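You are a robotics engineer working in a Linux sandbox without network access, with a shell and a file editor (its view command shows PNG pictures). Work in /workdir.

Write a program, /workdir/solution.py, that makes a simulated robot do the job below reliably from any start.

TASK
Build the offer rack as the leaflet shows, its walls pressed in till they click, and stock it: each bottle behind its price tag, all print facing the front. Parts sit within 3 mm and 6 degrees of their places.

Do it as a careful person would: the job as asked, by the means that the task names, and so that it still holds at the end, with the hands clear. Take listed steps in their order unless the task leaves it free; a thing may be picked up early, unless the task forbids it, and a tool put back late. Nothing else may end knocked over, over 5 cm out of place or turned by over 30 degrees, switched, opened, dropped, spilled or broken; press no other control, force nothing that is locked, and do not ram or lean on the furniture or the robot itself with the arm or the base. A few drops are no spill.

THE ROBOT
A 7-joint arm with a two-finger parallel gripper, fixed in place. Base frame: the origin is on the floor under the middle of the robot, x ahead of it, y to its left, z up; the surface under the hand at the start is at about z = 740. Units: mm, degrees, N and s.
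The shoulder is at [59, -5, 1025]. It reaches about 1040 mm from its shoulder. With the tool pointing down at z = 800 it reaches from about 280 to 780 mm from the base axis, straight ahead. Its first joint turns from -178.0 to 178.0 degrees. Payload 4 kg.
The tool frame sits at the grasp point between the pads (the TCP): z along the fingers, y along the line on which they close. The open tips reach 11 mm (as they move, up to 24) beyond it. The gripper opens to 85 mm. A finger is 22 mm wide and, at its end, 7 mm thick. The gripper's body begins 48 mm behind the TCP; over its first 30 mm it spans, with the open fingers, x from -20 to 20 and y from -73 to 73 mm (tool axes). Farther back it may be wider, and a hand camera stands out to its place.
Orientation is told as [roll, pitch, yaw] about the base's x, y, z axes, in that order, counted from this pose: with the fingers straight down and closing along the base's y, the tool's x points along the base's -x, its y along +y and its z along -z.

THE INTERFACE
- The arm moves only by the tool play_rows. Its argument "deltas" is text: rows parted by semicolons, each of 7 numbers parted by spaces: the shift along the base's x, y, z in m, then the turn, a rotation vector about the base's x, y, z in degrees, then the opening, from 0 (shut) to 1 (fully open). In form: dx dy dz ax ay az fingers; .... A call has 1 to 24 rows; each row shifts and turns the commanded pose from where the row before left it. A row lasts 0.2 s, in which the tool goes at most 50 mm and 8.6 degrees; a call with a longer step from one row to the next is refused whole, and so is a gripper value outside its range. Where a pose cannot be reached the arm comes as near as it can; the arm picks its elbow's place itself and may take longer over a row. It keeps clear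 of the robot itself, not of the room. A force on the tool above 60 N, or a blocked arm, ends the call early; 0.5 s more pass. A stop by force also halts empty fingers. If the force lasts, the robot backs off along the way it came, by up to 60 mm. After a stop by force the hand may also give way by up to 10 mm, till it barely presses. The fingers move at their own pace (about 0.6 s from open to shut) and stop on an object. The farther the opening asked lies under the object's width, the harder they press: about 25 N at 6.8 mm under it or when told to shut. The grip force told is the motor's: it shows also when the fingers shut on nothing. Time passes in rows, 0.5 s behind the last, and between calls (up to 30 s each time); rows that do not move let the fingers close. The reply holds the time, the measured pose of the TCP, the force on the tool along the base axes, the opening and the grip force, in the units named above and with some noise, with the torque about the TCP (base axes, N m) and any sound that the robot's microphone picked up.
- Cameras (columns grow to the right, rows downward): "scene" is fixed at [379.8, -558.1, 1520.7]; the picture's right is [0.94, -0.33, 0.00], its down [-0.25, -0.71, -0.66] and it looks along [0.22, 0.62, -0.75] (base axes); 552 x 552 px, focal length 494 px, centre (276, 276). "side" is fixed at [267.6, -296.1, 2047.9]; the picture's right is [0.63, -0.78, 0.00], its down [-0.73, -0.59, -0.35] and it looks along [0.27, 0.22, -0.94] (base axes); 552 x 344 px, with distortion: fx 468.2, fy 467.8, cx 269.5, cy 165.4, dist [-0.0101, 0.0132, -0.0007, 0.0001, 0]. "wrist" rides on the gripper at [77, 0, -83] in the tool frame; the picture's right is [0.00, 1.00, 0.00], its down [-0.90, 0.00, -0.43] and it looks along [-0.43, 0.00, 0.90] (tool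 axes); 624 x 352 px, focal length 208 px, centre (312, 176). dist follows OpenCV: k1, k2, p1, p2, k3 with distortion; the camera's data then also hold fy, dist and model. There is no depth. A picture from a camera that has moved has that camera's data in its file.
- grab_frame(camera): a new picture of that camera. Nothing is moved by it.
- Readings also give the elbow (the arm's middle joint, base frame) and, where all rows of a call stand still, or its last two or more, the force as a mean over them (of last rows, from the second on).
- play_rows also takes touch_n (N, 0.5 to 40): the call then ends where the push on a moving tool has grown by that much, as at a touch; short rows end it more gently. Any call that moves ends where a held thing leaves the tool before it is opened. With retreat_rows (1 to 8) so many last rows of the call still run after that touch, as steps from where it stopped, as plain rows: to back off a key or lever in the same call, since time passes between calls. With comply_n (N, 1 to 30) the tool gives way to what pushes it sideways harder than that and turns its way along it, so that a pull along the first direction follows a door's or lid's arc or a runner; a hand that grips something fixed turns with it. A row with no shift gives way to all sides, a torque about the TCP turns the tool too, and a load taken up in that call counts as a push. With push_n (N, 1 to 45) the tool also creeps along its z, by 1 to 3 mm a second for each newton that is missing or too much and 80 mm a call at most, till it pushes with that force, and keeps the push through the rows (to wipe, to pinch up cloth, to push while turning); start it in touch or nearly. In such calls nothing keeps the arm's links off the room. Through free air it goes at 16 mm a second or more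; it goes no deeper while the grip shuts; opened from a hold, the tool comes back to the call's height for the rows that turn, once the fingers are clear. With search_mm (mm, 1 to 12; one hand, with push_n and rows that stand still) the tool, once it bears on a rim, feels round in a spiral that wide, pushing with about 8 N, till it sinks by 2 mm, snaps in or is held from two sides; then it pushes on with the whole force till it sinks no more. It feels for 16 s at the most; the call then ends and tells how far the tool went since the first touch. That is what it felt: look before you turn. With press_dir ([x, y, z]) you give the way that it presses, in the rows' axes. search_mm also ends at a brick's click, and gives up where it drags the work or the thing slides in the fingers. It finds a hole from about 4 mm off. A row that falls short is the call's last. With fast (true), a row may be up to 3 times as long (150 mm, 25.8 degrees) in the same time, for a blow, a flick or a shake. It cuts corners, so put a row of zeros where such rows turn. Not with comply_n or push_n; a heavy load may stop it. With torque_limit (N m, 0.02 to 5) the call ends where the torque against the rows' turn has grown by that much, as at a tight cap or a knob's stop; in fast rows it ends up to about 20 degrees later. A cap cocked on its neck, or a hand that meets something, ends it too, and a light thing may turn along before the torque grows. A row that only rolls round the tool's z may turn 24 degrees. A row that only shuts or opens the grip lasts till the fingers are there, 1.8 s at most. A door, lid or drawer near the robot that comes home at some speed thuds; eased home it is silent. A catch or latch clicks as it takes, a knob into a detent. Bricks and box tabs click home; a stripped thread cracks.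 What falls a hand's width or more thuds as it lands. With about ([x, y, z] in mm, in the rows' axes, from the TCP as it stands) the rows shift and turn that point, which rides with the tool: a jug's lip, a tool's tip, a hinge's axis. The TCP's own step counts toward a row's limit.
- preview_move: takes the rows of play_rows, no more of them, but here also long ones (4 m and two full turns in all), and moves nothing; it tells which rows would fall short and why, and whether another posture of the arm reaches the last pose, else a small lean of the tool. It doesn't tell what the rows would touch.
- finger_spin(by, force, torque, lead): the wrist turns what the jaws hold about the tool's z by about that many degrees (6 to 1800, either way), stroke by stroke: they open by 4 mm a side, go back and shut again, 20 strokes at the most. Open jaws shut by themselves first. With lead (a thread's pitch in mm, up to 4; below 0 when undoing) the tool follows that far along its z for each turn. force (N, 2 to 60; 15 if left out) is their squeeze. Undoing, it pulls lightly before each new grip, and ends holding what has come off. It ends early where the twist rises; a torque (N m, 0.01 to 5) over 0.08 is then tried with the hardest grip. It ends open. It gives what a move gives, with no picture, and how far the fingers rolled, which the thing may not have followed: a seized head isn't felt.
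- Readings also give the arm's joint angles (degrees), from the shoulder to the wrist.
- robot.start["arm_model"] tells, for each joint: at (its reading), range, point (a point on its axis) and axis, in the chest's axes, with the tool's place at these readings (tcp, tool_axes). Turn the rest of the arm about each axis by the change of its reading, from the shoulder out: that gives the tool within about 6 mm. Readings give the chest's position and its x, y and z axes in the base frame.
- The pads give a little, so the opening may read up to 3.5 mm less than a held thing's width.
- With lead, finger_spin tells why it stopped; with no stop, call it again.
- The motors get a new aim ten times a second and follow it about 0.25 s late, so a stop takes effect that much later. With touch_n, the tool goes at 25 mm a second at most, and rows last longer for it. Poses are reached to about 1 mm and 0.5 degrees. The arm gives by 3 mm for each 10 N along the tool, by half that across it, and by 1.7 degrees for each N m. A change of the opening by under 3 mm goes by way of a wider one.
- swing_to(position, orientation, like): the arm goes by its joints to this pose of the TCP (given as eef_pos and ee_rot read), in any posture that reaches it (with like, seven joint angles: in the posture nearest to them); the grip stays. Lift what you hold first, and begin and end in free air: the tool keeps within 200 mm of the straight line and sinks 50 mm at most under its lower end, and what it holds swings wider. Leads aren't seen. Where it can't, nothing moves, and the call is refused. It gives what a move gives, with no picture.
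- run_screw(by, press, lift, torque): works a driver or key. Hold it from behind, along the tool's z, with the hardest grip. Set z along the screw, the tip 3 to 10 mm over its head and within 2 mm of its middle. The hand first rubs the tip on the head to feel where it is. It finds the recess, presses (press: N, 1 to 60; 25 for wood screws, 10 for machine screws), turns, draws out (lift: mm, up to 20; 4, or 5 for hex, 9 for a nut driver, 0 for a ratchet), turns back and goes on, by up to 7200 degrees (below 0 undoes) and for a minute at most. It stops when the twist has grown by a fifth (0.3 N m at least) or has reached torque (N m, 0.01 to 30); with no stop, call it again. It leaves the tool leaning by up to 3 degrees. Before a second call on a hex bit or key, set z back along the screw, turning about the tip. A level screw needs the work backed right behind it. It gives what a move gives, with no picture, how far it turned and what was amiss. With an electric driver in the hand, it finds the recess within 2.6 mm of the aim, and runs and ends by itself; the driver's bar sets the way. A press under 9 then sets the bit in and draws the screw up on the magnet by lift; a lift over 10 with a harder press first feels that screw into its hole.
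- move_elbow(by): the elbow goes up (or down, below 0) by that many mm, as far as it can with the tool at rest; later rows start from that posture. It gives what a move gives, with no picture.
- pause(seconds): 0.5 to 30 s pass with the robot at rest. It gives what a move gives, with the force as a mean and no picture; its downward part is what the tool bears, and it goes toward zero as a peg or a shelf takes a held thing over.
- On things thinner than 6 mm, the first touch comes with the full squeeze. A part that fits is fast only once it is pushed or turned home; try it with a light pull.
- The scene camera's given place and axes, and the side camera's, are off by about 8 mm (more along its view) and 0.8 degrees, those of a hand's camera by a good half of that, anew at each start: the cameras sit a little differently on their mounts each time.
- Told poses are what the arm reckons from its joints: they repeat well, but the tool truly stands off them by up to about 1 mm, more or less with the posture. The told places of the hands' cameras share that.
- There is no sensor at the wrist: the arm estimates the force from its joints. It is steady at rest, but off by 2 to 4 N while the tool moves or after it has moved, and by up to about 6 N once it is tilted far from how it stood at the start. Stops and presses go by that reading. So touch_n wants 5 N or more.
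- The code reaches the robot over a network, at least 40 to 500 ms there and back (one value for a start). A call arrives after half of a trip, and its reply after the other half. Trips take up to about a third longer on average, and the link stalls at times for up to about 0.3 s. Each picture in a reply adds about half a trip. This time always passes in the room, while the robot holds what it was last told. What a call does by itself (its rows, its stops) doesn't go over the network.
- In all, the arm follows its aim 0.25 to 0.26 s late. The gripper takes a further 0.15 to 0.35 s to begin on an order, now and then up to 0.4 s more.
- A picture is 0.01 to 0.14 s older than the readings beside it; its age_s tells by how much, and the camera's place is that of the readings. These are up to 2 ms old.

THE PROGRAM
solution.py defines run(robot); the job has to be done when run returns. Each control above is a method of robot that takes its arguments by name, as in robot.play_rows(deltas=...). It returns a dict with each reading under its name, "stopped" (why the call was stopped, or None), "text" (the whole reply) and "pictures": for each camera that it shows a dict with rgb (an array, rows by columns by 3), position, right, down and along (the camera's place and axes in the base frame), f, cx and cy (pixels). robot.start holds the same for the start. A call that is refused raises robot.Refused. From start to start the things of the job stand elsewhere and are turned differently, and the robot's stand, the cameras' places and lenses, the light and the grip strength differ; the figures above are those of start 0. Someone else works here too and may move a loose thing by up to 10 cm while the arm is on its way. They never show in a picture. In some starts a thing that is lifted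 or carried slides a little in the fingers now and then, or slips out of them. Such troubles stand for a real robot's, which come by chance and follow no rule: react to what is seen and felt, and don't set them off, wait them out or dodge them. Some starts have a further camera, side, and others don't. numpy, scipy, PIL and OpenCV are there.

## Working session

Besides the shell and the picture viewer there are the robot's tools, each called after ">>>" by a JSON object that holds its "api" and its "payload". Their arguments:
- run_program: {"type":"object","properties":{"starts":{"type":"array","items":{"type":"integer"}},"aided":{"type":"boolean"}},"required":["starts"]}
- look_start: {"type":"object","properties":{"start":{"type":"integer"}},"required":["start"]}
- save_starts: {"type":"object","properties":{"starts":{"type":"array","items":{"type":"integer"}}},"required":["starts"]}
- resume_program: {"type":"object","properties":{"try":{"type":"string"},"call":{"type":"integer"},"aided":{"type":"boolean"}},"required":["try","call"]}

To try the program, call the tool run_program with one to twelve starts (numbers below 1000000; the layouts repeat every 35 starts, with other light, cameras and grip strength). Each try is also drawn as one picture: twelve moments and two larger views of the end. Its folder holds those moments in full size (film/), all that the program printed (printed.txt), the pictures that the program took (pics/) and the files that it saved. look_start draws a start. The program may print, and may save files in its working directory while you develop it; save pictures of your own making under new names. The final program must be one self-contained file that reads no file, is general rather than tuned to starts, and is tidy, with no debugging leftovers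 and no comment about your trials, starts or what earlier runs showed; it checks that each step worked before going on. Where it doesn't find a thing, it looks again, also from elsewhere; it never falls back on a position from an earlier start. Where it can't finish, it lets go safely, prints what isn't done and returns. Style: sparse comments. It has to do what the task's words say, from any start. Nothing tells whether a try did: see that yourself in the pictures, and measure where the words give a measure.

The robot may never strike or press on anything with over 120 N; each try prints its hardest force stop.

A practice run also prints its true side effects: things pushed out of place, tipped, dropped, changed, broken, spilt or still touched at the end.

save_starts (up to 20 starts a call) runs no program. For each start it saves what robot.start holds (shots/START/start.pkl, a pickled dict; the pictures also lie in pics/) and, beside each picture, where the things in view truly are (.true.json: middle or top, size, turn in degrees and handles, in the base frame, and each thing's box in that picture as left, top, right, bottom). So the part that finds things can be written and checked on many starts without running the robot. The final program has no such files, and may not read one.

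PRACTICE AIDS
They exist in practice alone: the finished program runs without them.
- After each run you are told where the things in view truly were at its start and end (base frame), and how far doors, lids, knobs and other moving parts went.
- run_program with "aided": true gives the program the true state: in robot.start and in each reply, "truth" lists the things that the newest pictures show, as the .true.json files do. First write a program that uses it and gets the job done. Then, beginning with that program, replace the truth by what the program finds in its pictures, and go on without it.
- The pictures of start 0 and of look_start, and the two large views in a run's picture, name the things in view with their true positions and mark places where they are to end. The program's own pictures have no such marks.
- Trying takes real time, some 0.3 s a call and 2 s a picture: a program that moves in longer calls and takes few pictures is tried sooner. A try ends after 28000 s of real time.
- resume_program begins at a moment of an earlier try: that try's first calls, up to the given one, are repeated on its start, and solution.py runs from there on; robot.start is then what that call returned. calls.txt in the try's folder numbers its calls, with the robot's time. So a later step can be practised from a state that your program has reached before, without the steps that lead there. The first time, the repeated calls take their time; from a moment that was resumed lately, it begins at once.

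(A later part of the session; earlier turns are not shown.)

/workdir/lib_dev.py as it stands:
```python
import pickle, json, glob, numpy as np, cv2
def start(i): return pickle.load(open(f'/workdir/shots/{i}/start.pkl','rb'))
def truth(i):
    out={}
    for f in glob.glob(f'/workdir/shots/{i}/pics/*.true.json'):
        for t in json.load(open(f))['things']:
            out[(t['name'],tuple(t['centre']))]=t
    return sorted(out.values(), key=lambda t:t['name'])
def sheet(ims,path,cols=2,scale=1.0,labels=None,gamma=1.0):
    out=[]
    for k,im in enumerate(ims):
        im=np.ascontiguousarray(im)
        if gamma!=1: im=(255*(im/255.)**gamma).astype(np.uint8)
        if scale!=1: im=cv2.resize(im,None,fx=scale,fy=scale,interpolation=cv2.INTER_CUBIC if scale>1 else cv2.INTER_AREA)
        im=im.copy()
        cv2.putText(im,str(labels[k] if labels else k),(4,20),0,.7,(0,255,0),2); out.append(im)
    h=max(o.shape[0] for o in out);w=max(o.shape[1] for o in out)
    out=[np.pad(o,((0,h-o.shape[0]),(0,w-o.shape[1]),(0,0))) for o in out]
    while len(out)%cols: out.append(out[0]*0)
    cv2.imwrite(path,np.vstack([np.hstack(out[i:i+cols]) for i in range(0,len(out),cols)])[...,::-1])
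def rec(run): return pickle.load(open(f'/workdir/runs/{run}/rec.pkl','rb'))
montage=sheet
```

```bash
cd /workdir && ls && cat build.sh && wc -l src/*.py && ls runs | tail -15
```

```text
build.sh
build_exp.sh
build_true.sh
dev
lib_dev.py
pics
runs
shots
solution.py
src
src_old
src_old2
src_old3
src_old4
src_old5
src_old6
src_old7
src_old8
start0
#!/bin/bash
# usage: build.sh [dev|stress]
cd /workdir
cat src/{a_geometry,b_shapes,c_kin,d1_view,d2_fit,d3_world,e_plan,f_arm,g_job}.py > solution.py
[ -n "$1" ] && cat dev/spy.py >> solution.py
[ "$1" = stress ] && cat dev/stress.py >> solution.py
python3 -c "compile(open('solution.py').read(),'solution.py','exec')" && wc -l solution.py
   142 src/a_geometry.py
   273 src/b_shapes.py
   106 src/c_kin.py
   135 src/d1_view.py
   251 src/d2_fit.py
   396 src/d3_world.py
   572 src/e_plan.py
   166 src/f_arm.py
   359 src/g_job.py
  2400 total
020_start196
020_start199
020_start204
021_start176
021_start177
021_start179
021_start183
021_start185
021_start186
021_start187
021_start189
021_start190
021_start196
021_start197
021_start204
```

```bash
cd /workdir && cat src/g_job.py
```

```text
# ---------------------------------------------------------------- the job

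# Survey poses: distance and bearing from the base, height, turn about the tool, outward tilt.
SURVEY = ((450, 17, 1060, -28, 0), (450, 48, 1060, -28, 0), (450, -14, 1060, -28, 0),
          (690, -6, 1070, 180, 12), (690, 18, 1070, 180, 12), (690, 42, 1070, 180, 12))
WIDER_SURVEY = ((600, 60, 1060, -90, 0), (600, 32, 1060, -90, 0), (600, 4, 1060, -90, 0),
                (520, -28, 1060, -90, 0), (400, 0, 1040, 180, -8), (400, 38, 1040, 180, -8))
TRIES = 44


def survey_pose(distance, heading, height, turn, tilt):
    return Pose(rot(2, heading) @ (distance, 0, height), rot(2, heading) @ rot(1, -tilt) @ rot(2, turn) @ TOOL_DOWN)


def poses_over_plinth(world):
    """The plinth seen with the hand turned four ways tells how the camera sits on its mount."""
    middle = world.plinth.pose.p
    frame, route = flat(*middle[:2], bearing(middle)), Route(world, 85)
    for turn, x, y in ((180, -40, -50), (90, 0, -10), (-90, -80, 20), (-25, -30, 60)):
        poses = (frame @ Pose(np.array([x - tilt, y, height]), rot(1, -tilt) @ rot(2, turn) @ TOOL_DOWN)
                 for height, tilt in product((170, 215, 260), (8, 25, -10)))
        yield from islice((pose for pose in poses if posture(pose)[0] < 4 and route.clearance(pose) > 30), 1)


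class Job:
    def __init__(self, robot):
        self.robot, self.arm, self.world = robot, Arm(robot), World()
        self.lost, self.calibrated, self.doubts, self.alarms = True, False, [], []
        self.tries, self.placings, self.misses = Counter(), Counter(), defaultdict(lambda: np.zeros(3))

    def travel(self, goal, then=None):
        self.arm.travel(goal, self.world, then)

    # ------------------------------------------------------------ looking

    def look(self):
        picture = self.robot.grab_frame(camera="wrist")["pictures"]["wrist"]
        return self.world.view(picture, self.arm.pose, self.arm.opening)

    def views_from(self, poses):
        for pose in poses:
            try:
                self.travel(pose)
            except Mishap:
                continue
            self.arm.grip(85)
            yield self.look()

    def survey(self):
        """Find everything from high up, and from further places if something is missing."""
        world = self.world
        views = self.doubts + list(self.views_from(survey_pose(*place) for place in SURVEY))
        if not views or world.find_all(views):
            views += self.views_from(survey_pose(*place) for place in WIDER_SURVEY)
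            if not views or PLINTH in world.find_all(views):
                raise Mishap("the plinth was not found")
        if not self.calibrated:
            views += self.views_from(poses_over_plinth(world))
            world.calibrate(views)
            world.find_all(views)
            self.calibrated = True

    def confirm(self, views, thing):
        """Measure the thing afresh, and make sure that nothing else in sight has been moved."""
        world = self.world
        gone = world.vanished(views[-1:], self.arm.part)
        if world.over_rack(thing.middle) and not world.track_rack(views):
            gone.append(world.plinth)
        if thing is not world.plinth and not world.track(views, thing):
            gone.append(thing)
        for lost in gone:
            # An alarm that two surveys have not borne out is not heeded again.
            if sum(shape is lost.shape and np.linalg.norm(point - lost.middle) < 10 for shape, point in self.alarms) < 2:
                self.alarms.append((lost.shape, lost.middle))
                self.doubts = self.doubts[-1:] + views[-1:] * (self.arm.part is None)
                raise Mishap(f"the {lost.shape.name} is not where it was")

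    def examine(self, thing, near):
        """Measure a thing from two sides, a fallen one from three, and from more till a label has been read."""
        views = []
        for view in self.views_from(islice(viewpoints(self.world, thing, near), 5)):
            views.append(view)
            if len(views) > 2 - thing.upright:
                self.confirm(views, thing)
                if self.world.turn_by_label(views, thing):
                    break
        return views

    # ------------------------------------------------------------ handling

    def take(self, part, pick, views):
        """Close the fingers on the part."""
        arm, planned = self.arm, part.pose
        away = UP if part.upright else -pick.entry.R[:, 2]
        arm.grip(pick.gap)
        self.travel(pick.entry.shifted(HOVER * away), pick.closing)
        self.confirm(views + [self.look()], part)
        entry, closing = (part.pose @ planned.inverse() @ pose for pose in (pick.entry, pick.closing))
        if not arm.near(entry.shifted(HOVER * away), 8, 10):
            raise Mishap(f"the {part.shape.name} has shifted")
        self.doubts = []
        arm.go(entry.shifted(HOVER * away))
        stages, force = ((15, -5), 5) if pick.by_foot else ((15, 0), 9)
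        if arm.approach(entry, stages, force, away) > 5:
            arm.withdraw(HOVER, away)
            raise Mishap(f"the fingers met something above the {part.shape.name}")
        if pick.closing is not pick.entry:
            arm.slide(closing, 6)
        width = FOOT if pick.by_foot else part.shape.width
        arm.grip(min(width + 7, pick.gap))
        arm.grip(0)
        if not arm.holding(width):
            arm.grip(pick.gap)
            arm.withdraw(HOVER, away)
            self.world.blanks += [part.middle] * (part.upright and not self.world.over_rack(part.middle))
            raise Mishap(f"the fingers missed the {part.shape.name}")
        hold = pick.hold @ Pose(closing.local(arm.pose.p) * (1, 0, 1), np.eye(3))
        arm.part, arm.hold, arm.width, arm.origin, part.askew = part, hold, width, part.pose, False

    def let_go(self, pose, gap, away=UP):
        arm = self.arm
        arm.part.pose, arm.part = pose, None
        arm.grip(gap)
        arm.withdraw(HOVER, away)

    def stand(self, rest, pedestal=None):
        """Stand the held part on the table or on a bottle's cap."""
        arm, world = self.arm, self.world
        goal = rest @ arm.hold
        self.travel(goal.raised(30 if pedestal else HOVER), goal)
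        if arm.approach(goal, (22, -35), 5) > arm.part.shape.bite + 2:
            world.clutter = np.vstack([world.clutter, rest.apply(arm.part.shape.skin)])
            arm.withdraw(20)
            raise Mishap(f"something is in the way of the {arm.part.shape.name}")
        self.let_go(rest, arm.width + 13, -goal.R[:, 2] if pedestal else UP)

    def drag(self, part, move):
        """Press on a lying part with the shut fingers and pull it along."""
        arm, touch = self.arm, move.pick.entry
        arm.grip(0)
        self.travel(touch.raised(HOVER), touch)
        self.doubts = []
        arm.approach(touch, (10, -25), 5)
        arm.slide(arm.aim.shifted(move.stroke), 7, push_n=8, press_dir=[0, 0, -1])
        arm.aim, part.pose = arm.pose, move.goal
        arm.withdraw(HOVER)

    def carry_to(self, place):
        """Bring the held part over its place in the rack."""
        arm, world, shape = self.arm, self.world, self.arm.part.shape
        goal = world.plinth.pose @ place @ arm.hold
        self.travel(waiting_pose(world, shape, goal), goal)
        self.confirm([self.look()], world.plinth)
        arm.go((world.plinth.pose @ place @ arm.hold).raised(shape.lift))

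    def put(self, place):
        """Lower the held part into its place and let go of it there."""
        arm, part = self.arm, self.arm.part
        shape, pose = part.shape, self.world.plinth.pose @ place
        goal = pose @ arm.hold
        arm.clicked = False
        if isinstance(shape, Bottle):
            home = arm.approach(goal, (22, 6, -12), 6) < shape.bite + 1
        else:
            home = self.insert(goal, shape)
        if not home:
            arm.slide(goal.raised(shape.lift + SAG), 8)
            raise Mishap(f"the {shape.name} did not go into its place")
        self.let_go(pose, shape.release_gap)
        part.place = place if shape.clicks else None

    def insert(self, goal, shape):
        """Feel a foot into its pocket, and press a wall till it clicks; False if it does not go home."""
        arm, too_high = self.arm, FOOT + SAG + 5
        if shape is DIVIDER:
            # Its end must miss the top of the fence, so it keeps a little towards the header board.
            behind = goal.shifted(self.world.plinth.pose.R[:, 1])
            height = arm.approach(behind, (FOOT + 34, FOOT + 16), 7)
            goal = height > too_high and self.dab(behind, height) or goal
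        height = arm.approach(goal, (FOOT + 16, FOOT + 3, -6), 7)
        if arm.clicked or height > too_high:
            return arm.clicked
        within = height < FOOT / 2
        if not within and shape is HEADER:
            within = bool(self.dab(goal, height))
        if not (within or arm.clicked):
            within = "sank" in arm.press(14 if shape.clicks else 9, search_mm=4) or arm.pose.p[2] - goal.p[2] < FOOT / 2
        if not shape.clicks or arm.clicked:
            return within or arm.clicked
        for force in (14, 20, 26) if within else ():
            if not arm.clicked:
                arm.press(force)
        arm.press(2)
        return arm.clicked or arm.resists_pull()

    def dab(self, goal, rim):
        """The point near the aim at which the wall gets past the rim, or None. Rubbed about, it would only tilt."""
        arm = self.arm
        for radius, heading in product((1.8, 3.4), (90, 270, 0, 180, 45, 225, 135, 315)):
            spot = goal.shifted(self.world.plinth.pose.R @ rot(2, heading) @ (radius, 0, 0))
            arm.slide(goal.raised(rim + 7), 4)
            if arm.approach(spot, (rim + 5, rim - 14), 7) < rim - 4.5 or arm.clicked:
                return spot
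        return None

    def put_away(self):
        """Free the hand: stand the part on bare table, or else put it back, or else down right here."""
        arm = self.arm
        for last_resort in (False, False, True):
            try:
                if arm.part:
                    self.stand(not last_resort and rest_for(self.world, arm.part, arm.hold)[1] or arm.origin)
            except Exception as mishap:
                print(mishap)
        if arm.part:
            arm.approach(arm.aim, (-400,), 5)
            self.let_go(arm.part.pose, arm.width + 13)

    def shift_plinth(self):
        """Slide the plinth nearer if some place on it is beyond the arm."""
        arm, world = self.arm, self.world
        shift = plan_shift(world)
        if shift is None:
            return
        hold, gap, width, there = shift
        arm.grip(gap)
        self.travel((world.plinth.pose @ hold).raised(75), world.plinth.pose @ hold)
        self.confirm([self.look()], world.plinth)
        grip = world.plinth.pose @ hold
        arm.go(grip.raised(30))
        if arm.approach(grip, (12, 0), 8) < 3:
            arm.grip(0)
            if arm.holding(width):
                arm.slide(there @ hold, 5)
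                world.move_rack(there)
            arm.grip(gap)
        arm.withdraw(75)
        self.confirm([self.look()], world.plinth)

    # ------------------------------------------------------------ the steps

    def choose(self, shape, place):
        """The part to work on, and the hand's likely pose at it. One that is under way comes first."""
        world = self.world
        parts = [thing for thing in world.loose if thing.shape is shape]
        if not parts:
            self.tries[shape, place] += TRIES // 5
            raise Mishap(f"no {shape.name} was found")
        for part in parts:
            if world.over_rack(part.middle) or part.pose.p[2] > TABLE + 60:
                return part, self.arm.aim
        move, part = min(((plan_move(world, part, place), part) for part in parts), key=lambda option: option[0].cost)
        return part, move.pick.entry if move.pick else self.arm.aim

    def accept(self, part, placings):
        """Take a tag or bottle as done if it is seen in its place. Each correction allows it a little more."""
        if isinstance(part.shape, Bottle):
            part.place = self.world.place_near(part, min(1.6 + 0.12 * placings, 2.8), min(2.6 + 0.35 * placings, 5.4))
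        elif not part.shape.clicks:
            part.place = self.world.place_near(part, 4, 8)
        return part.place

    def perform(self, part, move, views):
        arm, world = self.arm, self.world
        if not move.pick:
            self.doubts = views
            raise Mishap(f"the {part.shape.name} cannot be reached")
        world.fumbles.append((part.middle, move.pick.entry))
        if move.stroke is not None:
            return self.drag(part, move)
        self.take(part, move.pick, views)
        world.fumbles.clear()
        if not move.nudge:
            arm.withdraw(HOVER)
            if not move.place:
                return self.stand(move.goal, move.pedestal)
            self.carry_to(move.place)
        elif not arm.resists_pull():
            arm.slide((world.plinth.pose @ move.place @ arm.hold).raised(max(6, part.pose.p[2] - move.goal.p[2])), 2, touch_n=8)
        self.put(move.place)

    def advance(self, shape, place):
        """Bring a part one move nearer to this place, or else clear the way for it."""
        world = self.world
        part, near = self.choose(shape, place)
        views = self.examine(part, near)
        if views and self.accept(part, self.placings[place]):
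            return
        move = plan_move(world, part, place)
        if views and not move.pick and self.accept(part, TRIES):
            return
        if move.pedestal:
            self.examine(move.pedestal, move.pick.entry)
            move = plan_move(world, part, place)
        for thing, plan in clearings(world, part) if move.cost >= HOPELESS else ():
            if (clearing := plan()).cost < HOPELESS:
                views = self.examine(thing, clearing.pick.entry)
                return self.perform(thing, plan(), views)
        if move.nudge and move.pick and isinstance(shape, Bottle):
            if self.placings[place] > 1:
                self.misses[place] += 0.7 * (world.plinth.pose.local(part.pose.p) - move.place.p) * (1, 1, 0)
            move = replace(move, place=move.place.shifted(-self.misses[place].clip(-2, 2)))
        self.perform(part, move, views)
        self.placings[place] += bool(move.place)

    def recover(self):
        """Free the hand and find everything again."""
        if self.world.things:
            self.put_away()
            self.arm.withdraw(25)
        self.survey()
        self.lost = False
        if all(thing.upright and not self.world.over_rack(thing.middle) for thing in self.world.loose):
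            self.shift_plinth()

    def open_steps(self):
        return [(shape, place) for shape, place in STEPS if not self.world.part_at(place)]

    def complete(self):
        """Work through the open steps in their order; False if one of them will not succeed."""
        while steps := self.open_steps():
            self.tries[steps[0]] += 1
            if self.tries[steps[0]] > TRIES:
                return False
            try:
                self.recover() if self.lost else self.advance(*steps[0])
            except Exception as mishap:
                print(mishap)
                self.lost = True
        return True

    def check(self, place):
        """Look at a tag or bottle once more, and take it as loose again if it has been put out of place."""
        part = self.world.part_at(place)
        try:
            self.examine(part, self.arm.aim)
            self.accept(part, self.placings[place] + 5)
        except Exception as mishap:
            print(mishap)
            part.place, self.lost = None, True

    def run(self):
        for shape, place in STEPS:
            if self.complete() and not shape.clicks:
                self.check(place)
        self.complete()
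        try:
            self.put_away()
            self.travel(survey_pose(*SURVEY[0]))
        except Exception as mishap:
            print(mishap)
        missing = [shape.name for shape, _ in self.open_steps()]
        print("Not in place: " + ", ".join(missing) if missing else "The rack is built and stocked.")


def run(robot):
    Job(robot).run()
```

```bash
cd /workdir && ./build.sh dev && OMP_NUM_THREADS=1 timeout 500 python3 dev/fake.py 21 2>&1 | tail -8
```

```text
2487 solution.py
The rack is built and stocked.
21 seated 11 t 839 pics 78 bad 0 risk 1630 cpu 85 ['divide pick 6']
```

```bash
cd /workdir && cat src/d3_world.py
```

```text
# ---------------------------------------------------------------- what stands where

CELL = 6.0
GROUND = np.dstack([*np.mgrid[200:1250:CELL, -650:900:CELL], np.full((175, 259), TABLE)])
STOCK = Counter({HEADER: 1, LUTEIN: 2, IRON: 2, FENCE: 1, DIVIDER: 3, LUTEIN_TAG: 1, IRON_TAG: 1})
SURE, LIKELY, PRESENT = 0.55, 0.38, 0.3


def cells_under(points):
    return tuple(np.clip((points[..., k] - GROUND[0, 0, k]) / CELL + 0.5, 0, GROUND.shape[k] - 1).astype(int) for k in (0, 1))


def table_top(views):
    """The table, and which cells of the ground it covers."""
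    wood = np.zeros(GROUND.shape[:2])
    for view in views:
        row, column, clear = view.index(*view.project(GROUND))
        wood += clear * view.odds[WOOD, row, column]
    wood = cv2.morphologyEx(np.uint8(wood > 0.8), cv2.MORPH_OPEN, np.ones((3, 3)))
    _, pieces, stats, _ = cv2.connectedComponentsWithStats(wood)
    outline = cv2.convexHull(cv2.findNonZero(np.uint8(pieces == 1 + stats[1:, cv2.CC_STAT_AREA].argmax())))
    outline = cv2.approxPolyDP(outline, 1, True)
    table = Thing(Table(GROUND[outline[:, 0, 1], outline[:, 0, 0]]), HERE)
    return table, cv2.fillConvexPoly(np.zeros_like(wood), outline, 1) > 0


def sightings(shape, backdrops, table, limit):
    """Points over the table where several views show the shape's colour and nothing known has it."""
    heights = np.array([5, 17, 30, 45, 62, 82, 104, 150.0])
    points = GROUND[table] + heights[:, None, None] * UP
    votes, seen = np.zeros((2, *points.shape[:2]))
    for backdrop in backdrops:
        view = backdrop.view
        known = backdrop.known[shape.colour]
        colour = view.odds[shape.colour] * ~known
        pixels, depth = view.project(points)
        row, column, clear = view.index(pixels, depth)
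        clear &= (backdrop.depth[row // 2, column // 2] > depth - 3) & ~known[row, column]
        votes += clear * cv2.dilate(colour, np.ones((5, 5)))[row, column]
        seen += clear
    votes /= seen + 1.5
    best, level = np.zeros((2, *table.shape))
    best[table], level[table] = votes.max(0), heights[votes.argmax(0)]
    own, wide = (cv2.GaussianBlur(best, (0, 0), shape.radius / CELL * share) for share in (0.25, 1.0))
    best = (best > 0.42) * (1 + best + own - wide)
    while best.any() and limit:
        cell = np.unravel_index(best.argmax(), best.shape)
        yield GROUND[cell] + level[cell] * UP
        best[np.linalg.norm(GROUND - GROUND[cell], axis=2) < 0.55 * shape.radius + 12] = 0
        limit -= 1


def scatter(shape, point, rest, number):
    """Random poses that put a patch of the shape's colour at the point, or over it if it is to rest so."""
    points, _, paints = shape.patches
    if rest:
        R = rot(2, RANDOM.uniform(0, 360, number)) @ rest.R
    else:
        R = Rotation.from_quat(RANDOM.normal(size=(number, 4))).as_matrix()
    p = point - np.einsum("nij,nj->ni", R, RANDOM.choice(points[paints == shape.colour], number))
    if rest:
        p[:, 2] = rest.p[2]
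    return Pose(p, R)


def clutter(backdrops, things, table):
    """The height to which each cell is taken by something unknown. The blur round known things does not count."""
    halos, maps = [(cKDTree(thing.skin), 11 if thing.shape is LEAFLET else 22) for thing in things], []
    for backdrop in backdrops:
        odds = backdrop.view.odds[:, ::2, ::2]
        free = odds[WOOD] + odds[FLOOR] + (backdrop.paint > WOOD) * np.take_along_axis(odds, backdrop.paint[None], 0)[0]
        rim = cv2.morphologyEx(np.uint8(backdrop.paint + 1), cv2.MORPH_GRADIENT, np.ones((3, 3))) > 0
        maps.append((cv2.erode(free, np.ones((2, 2))), rim))
    height = np.zeros(table.shape)
    for z in range(4, 290, 12):
        cells = cv2.dilate(np.uint8(height >= z - 24), np.ones((3, 3))).astype(bool) & table if z > 24 else table
        points = GROUND[cells] + z * UP
        taken, seen = np.zeros((2, len(points)))
        for backdrop, (free, rim) in zip(backdrops, maps):
            pixels, depth = backdrop.view.project(points)
            row, column, clear = backdrop.view.index(pixels, depth)
            at = row // 2, column // 2
            clear &= (backdrop.depth[at] > depth + 2) & ~rim[at]
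            taken += clear * (1 - free[at])
            seen += clear
        taken = taken > 0.62 * seen + 0.6
        for skin, width in halos:
            taken[taken] = skin.query(points[taken], distance_upper_bound=width)[0] > width
        height[cells] = np.where(taken, z + 8, height[cells])
    return height


class World:
    def __init__(self):
        self.things, self.fumbles, self.blanks = [], [], []
        self.plinth = self.tint = self.mount = self.table = self.top = None
        self.clutter = np.zeros((1, 3))
        self.room = np.zeros(GROUND.shape[:2])

    @property
    def seated(self):
        return [thing for thing in self.things if thing.place]

    @property
    def loose(self):
        return [thing for thing in self.things if not thing.place and thing.shape not in (PLINTH, LEAFLET)]

    @property
    def pedestals(self):
        return [thing for thing in self.loose if isinstance(thing.shape, Bottle) and thing.upright and thing.pose.p[2] < TABLE + 5]

    def part_at(self, place):
        return next((thing for thing in self.seated if np.linalg.norm(thing.place.p - place.p) < 8), None)

    def place_near(self, thing, distance, angle):
        """The open place that this thing stands at, to within so many mm and degrees, or None."""
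        for shape, place in STEPS:
            if shape is thing.shape and self.part_at(place) in (None, thing):
                for way in ways(shape, place):
                    if thing.pose.near(self.plinth.pose @ way, distance, angle):
                        return way
        return None

    def over_rack(self, point, margin=0):
        return box_distance_each(self.plinth.pose.local(point[None]))[0] <= margin

    def others(self, *skip):
        return [thing for thing in self.things if thing not in skip]

    def scene(self, *skip):
        return [self.table, *self.others(*skip)]

    def backdrops(self, views, *skip):
        return [Backdrop(view, self.scene(*skip)) for view in views]

    def obstacles(self, *skip):
        return np.vstack([self.clutter] + [thing.skin for thing in self.others(*skip)])

    def bare_table(self, margin):
        """Points of the table that lie this far from its edge and from anything unknown."""
        return GROUND[::2, ::2][self.room[::2, ::2] > margin][:, :2]

    def is_decoy(self, thing):
        """The fingers have twice closed here on something unlike a standing part."""
        return thing.pose.R[2, 2] > 0.8 and sum(np.linalg.norm(point - thing.middle) < 30 for point in self.blanks) > 1

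    def in_working_space(self, point):
        """It lies over the table, or between the table and the robot."""
        corners = np.vstack([self.table.shape.outline, SHOULDER[:2]])
        return cv2.pointPolygonTest(cv2.convexHull(corners.astype(np.float32)), point[:2].tolist(), False) > 0

    def move_rack(self, pose):
        motion = pose @ self.plinth.pose.inverse()
        for thing in self.seated:
            thing.pose = motion @ thing.pose
        self.plinth.pose = pose

    def view(self, picture, tool, gap):
        view = View(picture, tool, gap, self.tint, self.mount)
        self.tint = view.tint
        return view

    # ------------------------------------------------------------ finding

    def supports(self, point):
        """The levels on which something seen at this point may rest."""
        levels = [TABLE]
        for thing in self.things:
            if thing is self.plinth and self.over_rack(point, 15):
                levels += [TABLE + PLINTH_TOP, TABLE + SEAT]
            elif isinstance(thing.shape, Bottle) and thing.upright and np.hypot(*(thing.pose.p - point)[:2]) < 70:
                levels += [thing.pose.p[2] + Bottle.height]
        return levels

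    def around_plinth(self, radius):
        return np.linalg.norm(GROUND - self.plinth.pose.p, axis=2) < radius

    def find(self, shape, views, guesses=(), levels=None, area=True):
        """The likeliest further thing of this shape in the views, or None. One that has stayed put is favoured."""
        backdrops = self.backdrops(views)
        sure, thing = self.best_fit(shape, backdrops, [guess.pose for guess in guesses if not guess.askew], LEVEL)
        sure += 0.15 * (sure > LIKELY) + 0.15 * (sure > 0.15 and not levels and self.over_rack(thing.middle))
        if sure < 0.75:
            points = list(sightings(shape, backdrops, self.top & area, 20))
            starts = [scatter(shape, point, rest.raised(level), 1500 if shape.radius > 100 else 500)
                      for point in points for rest, level in product(shape.rests(), levels or self.supports(point))]
            sure, thing = max((sure, thing), self.best_fit(shape, backdrops, starts, LEVEL), key=lambda fit: fit[0])
        if sure < SURE and not levels:
            starts = [scatter(shape, point, None, 3000) for point in points] + [guess.pose for guess in (*guesses, thing) if guess]
            sure_askew, askew = self.best_fit(shape, backdrops, starts, FREE)
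            if sure_askew > sure + 0.08:
                sure, thing = sure_askew, askew
        return thing if sure > LIKELY else None

    def best_fit(self, shape, backdrops, starts, freedom):
        middle, views = shape.height / 2 * UP, [backdrop.view for backdrop in backdrops]
        freedom = freedom * np.repeat([max(shape.radius / 60, 0.6), 1], 3)
        rough = [search(shape.patches, backdrops, start, freedom, (7, 4), middle) for start in starts]
        rough = [Thing(shape, pose, askew=freedom.all()) for score, pose in rough if score > 0]
        rough.sort(key=lambda thing: -quality(backdrops, thing))
        fits, tried = [(0, None)], []
        for thing in rough:
            if len(tried) < 10 and not any(thing.pose.near(other, 8, 20) for other in tried):
                tried.append(thing.pose)
                spreads = (6, 4, 3, 2, 1.2) if freedom.all() else (3, 1.5)
                thing.pose = search(shape.patches, backdrops, thing.pose, freedom, spreads, middle)[1]
                refine(views, [thing], self.scene(), 4 * freedom)
                fits.append((quality(backdrops, thing) - 0.3 * (self.is_decoy(thing) or not self.could_be(thing)), thing))
        return max(fits, key=lambda fit: fit[0])

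    def could_be(self, thing, *skip):
        """It rests on something and reaches into nothing."""
        skin = thing.skin
        gaps = {other: other.shape.distance(other.pose.local(skin)).min() for other in self.others(*skip)}
        if gaps.get(self.plinth, 1) < 0:
            gaps[self.plinth] = min(gaps[self.plinth] + FOOT, 0)
        gaps[self.table] = thing.pose.apply(thing.shape.corners)[:, 2].min() - TABLE
        rests = self.plinth not in gaps or any(gap < 7 for other, gap in gaps.items() if other.shape not in (LEAFLET, HEADER))
        return rests and min(gaps.values()) > -6 and self.table.shape.inland(thing.middle) > 6

    def find_plinth(self, views, seated):
        """The plinth's pose, or None. While it is bare, only its pockets tell it from a sheet, and its front."""
        shape, found = Rack(seated) if seated else PLINTH, []
        if self.plinth:
            before = Thing(shape, self.plinth.pose)
            seen, _, wood = self.tally(views, before)
            moved = wood > 0.03 * seen and self.find(shape, views, [before], [TABLE], self.around_plinth(200))
            found += [moved] if moved else [before] * bool(wood < 0.2 * seen)
        else:
            for _ in range(2):
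                self.things += filter(None, [self.find(shape, views, levels=[TABLE])])
            found, self.things = self.things, []
        if seated or not found:
            return found[0].pose if found else None
        turned = [Thing(PLINTH, thing.pose @ flat(0, 0, turn, 0)) for thing in found for turn in (0, 90, 180, 270)]
        for way in turned:
            refine(views, [way], self.scene(), 4 * LEVEL)
        backdrops, before = self.backdrops(views), self.plinth.pose if self.plinth else HERE
        return max(turned, key=lambda way: pocket_contrast(backdrops, way) + 0.5 * way.pose.near(before, 200, 45)).pose

    def find_parts(self, views, before):
        """Find the loose parts, given those known before; returns the shapes of which one is missing."""
        missing = list((STOCK - Counter(thing.shape for thing in self.seated)).elements())
        self.things += [replace(thing, place=None) for thing in before]
        self.things = self.others(*(thing for thing in self.loose if not self.has_stayed(views, thing)))
        stayed = self.loose
        # What bears or hides a part may be known only the second time round.
        for shape in missing + list(STOCK):
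            if shape in missing:
                old = next((thing for thing in stayed if thing.shape is shape and thing in self.things), None)
                self.things = self.others(old)
                guesses = [old] if old else [thing for thing in before if thing.shape is shape]
                if thing := self.find(shape, views, guesses, area=self.around_plinth(580)) or old and replace(old):
                    self.things.append(thing)
                    missing.remove(shape)
        return missing

    def find_all(self, views):
        """Find everything anew; returns the shapes of which one is missing."""
        before, seated, self.things = self.things, self.seated, []
        self.table, self.top = table_top(views)
        pose = self.find_plinth(views, seated)
        if pose is None:
            self.things = before
            return [PLINTH]
        self.plinth = self.plinth or Thing(PLINTH, pose)
        self.things += [self.plinth, *seated]
        self.move_rack(pose)
        for _ in range(2):
            leaflets = [thing for thing in before if thing.shape is LEAFLET]
            self.things += filter(None, [self.find(LEAFLET, views, leaflets, [TABLE])])
        if self.mount is None:
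            self.calibrate(views)
        self.track_rack(views)
        self.things = self.others(*(thing for thing in seated if self.absent(views, thing)))
        rack = [self.plinth, *self.seated]
        missing = self.find_parts(views, [thing for thing in before if thing.shape in STOCK and thing not in rack])
        self.track_rack(views)
        for thing in self.others(*rack):
            refine(views, [thing], self.scene(thing), 3 * thing.freedom)
            self.turn_by_label(views, thing)
        height = clutter(self.backdrops(views), self.things, self.top)
        self.clutter = np.vstack([GROUND[0, :1], *(GROUND[height > z] + (z + 4) * UP for z in range(4, 290, 12))])
        well_seen = sum(view.index(*view.project(GROUND))[2] for view in views) > 1
        self.room = CELL * cv2.distanceTransform(np.uint8(self.top & well_seen & (height == 0)), cv2.DIST_L2, 5)
        return missing

    def calibrate(self, views):
        """Solve for the camera's seat on its mount together with the plinth's pose."""
        mount, plinth = np.zeros(6), self.plinth
        if self.mount:
            mount = HERE.step_to(self.mount)
        for reach in (9, 7, 5, 4, 3, 2, 2):
            rows = []
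            for view in views:
                outline = Outline(Backdrop(view, self.scene(plinth)), plinth)
                if len(outline.points):
                    by_camera = -outline.leverage(view.camera.p) @ np.kron(np.eye(2), view.camera.R)
                    rows.append(np.c_[by_camera, outline.leverage(plinth.middle), np.transpose(outline.match(reach))])
            rows = np.vstack(rows)
            spread = np.r_[3, 3, 6, 0.5, 0.5, 0.5, 10 * LEVEL]
            step = solve(rows[:, :12], rows[:, 12], rows[:, 13], spread, reach / 4, np.r_[mount, np.zeros(6)])
            mount += step[:6]
            self.mount = HERE.stepped(mount)
            self.move_rack(about(plinth.middle, step[6:]) @ plinth.pose)
            for view in views:
                view.remount(self.mount)

    # ------------------------------------------------------------ keeping track

    def track_rack(self, views):
        """Follow the rack through a small shift; False if it is not there."""
        plinth, before = self.plinth, self.plinth.pose
        rack = [plinth] + [thing for thing in self.seated if thing.shape.clicks]
        refine(views, rack, self.scene(*rack), 3 * LEVEL, (6, 3.5, 2, 2))
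        for thing in self.seated:
            if thing not in rack:
                thing.pose = plinth.pose @ before.inverse() @ thing.pose
        whole = Thing(Rack(rack[1:]), plinth.pose)
        seen, right, wood = sum(backdrop.tally(whole) for backdrop in self.backdrops(views, *rack))
        return right - 2 * wood >= 0.53 * seen - 0.025 * whole.shape.area

    def refit(self, backdrops, thing, trial):
        """The trial thing moved to its best fit close by, and the merit of that."""
        shape, spreads = trial.shape, (3, 3, 2, 2, 1.5, 1) if trial.askew else (3, 2, 2, 1.2)
        _, trial.pose = search(shape.patches, backdrops, trial.pose, trial.freedom, spreads, shape.height / 2 * UP)
        for _ in range(1 + 2 * trial.askew):
            refine([backdrop.view for backdrop in backdrops], [trial], self.scene(thing), 3 * trial.freedom)
        if isinstance(shape, Bottle):
            trial.pose = trial.pose @ flat(0, 0, (trial.pose.inverse() @ thing.pose).yaw, 0)
        return quality(backdrops, trial) + closeness(backdrops, trial), trial

    def settle(self, backdrops, thing, merit, fit):
        """Try whether a thing that fits poorly leans on something, or lies the other way round."""
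        flips = (0, 180) if isinstance(fit.shape, Plate) and not fit.upright else (0,)
        tilts = (0, -20, 20, -40, 40) if isinstance(fit.shape, Plate) else (0,)
        trials = [fit.tumbled(rot(1, flip) @ rot(0, tilt)) for flip, tilt in product(flips, tilts)]
        fits = [self.refit(backdrops, thing, trial) for trial in trials]
        best = max(fits, key=itemgetter(0))[1]
        fits += [self.refit(backdrops, thing, level) for level in best.levelled() if level.pose.near(best.pose, 30, 30)]
        fits = [(gain - 0.1 * other.askew, other) for gain, other in fits
                if not other.pose.near(fit.pose, 4, 5) and self.could_be(other, thing)]
        return max([(merit + 0.05, fit), *fits], key=itemgetter(0))[1]

    def track(self, views, thing):
        """Follow a loose thing through a small shift; False if it is not there."""
        shape, backdrops = thing.shape, self.backdrops(views, thing)
        trials = [replace(thing)]
        if isinstance(shape, Plate) and not thing.place:
            if self.place_near(thing, 5, 10):
                trials.append(replace(thing, pose=thing.pose.raised(FOOT)))
            if shape.panel:
                trials.append(replace(thing, pose=thing.pose @ HALF_TURN))
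        if thing.askew:
            trials += [level for level in thing.levelled() if self.could_be(level, thing)]
        fits = (self.refit(backdrops, thing, trial) for trial in trials)
        merit, fit = max(((merit - 0.1 * fit.askew, fit) for merit, fit in fits), key=itemgetter(0))
        if merit < (0.9 if fit.upright else 1.15) and not thing.place:
            fit = self.settle(backdrops, thing, merit, fit)
        if fit.askew and (level := next(fit.levelled())).pose.near(fit.pose, 2.5, 4):
            fit = level
        seen, _, wood = backdrops[-1].tally(fit) / shape.area
        there = quality(backdrops, fit) > (PRESENT if self.over_rack(thing.middle) else LIKELY) and wood < 0.3 * seen + 0.08
        if there:
            thing.pose, thing.askew = fit.pose, fit.askew
        return there

    def turn_by_label(self, views, thing):
        """Take a standing bottle's turn from its label; False if too little of that is seen to be sure."""
        if not (isinstance(thing.shape, Bottle) and thing.upright) or thing.place:
            return True
        turn, fit = read_label(self.backdrops(views, thing), thing, 0.2 * self.over_rack(thing.middle))
        if fit > (SURE if abs(turn) < 12 else LIKELY):
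            thing.pose = thing.pose @ flat(0, 0, turn, 0)
        return fit > SURE

    def tally(self, views, thing):
        """The shares of the thing's surface that are in sight, that show its paint and that show wood."""
        return sum(backdrop.tally(thing) for backdrop in self.backdrops(views, thing)) / thing.shape.area

    def has_stayed(self, views, thing):
        """The thing is found again where it was, or shows there from under something else."""
        seen, right, wood = self.tally(views, thing)
        return not self.is_decoy(thing) and (self.track(views, thing) or right > 0.25 * seen > wood)

    def absent(self, views, thing):
        """A bottle of the rack does not show where it should."""
        seen, right, _ = self.tally(views, thing)
        return isinstance(thing.shape, Bottle) and right < 0.3 * (seen - 0.05)

    def vanished(self, views, *skip):
        """The things in whose place the views show bare table."""
        tallies = {thing: self.tally(views, thing) for thing in self.others(*skip)}
        return [thing for thing, (seen, _, wood) in tallies.items() if wood > 0.6 * seen + 0.08 and not self.track(views, thing)]
```

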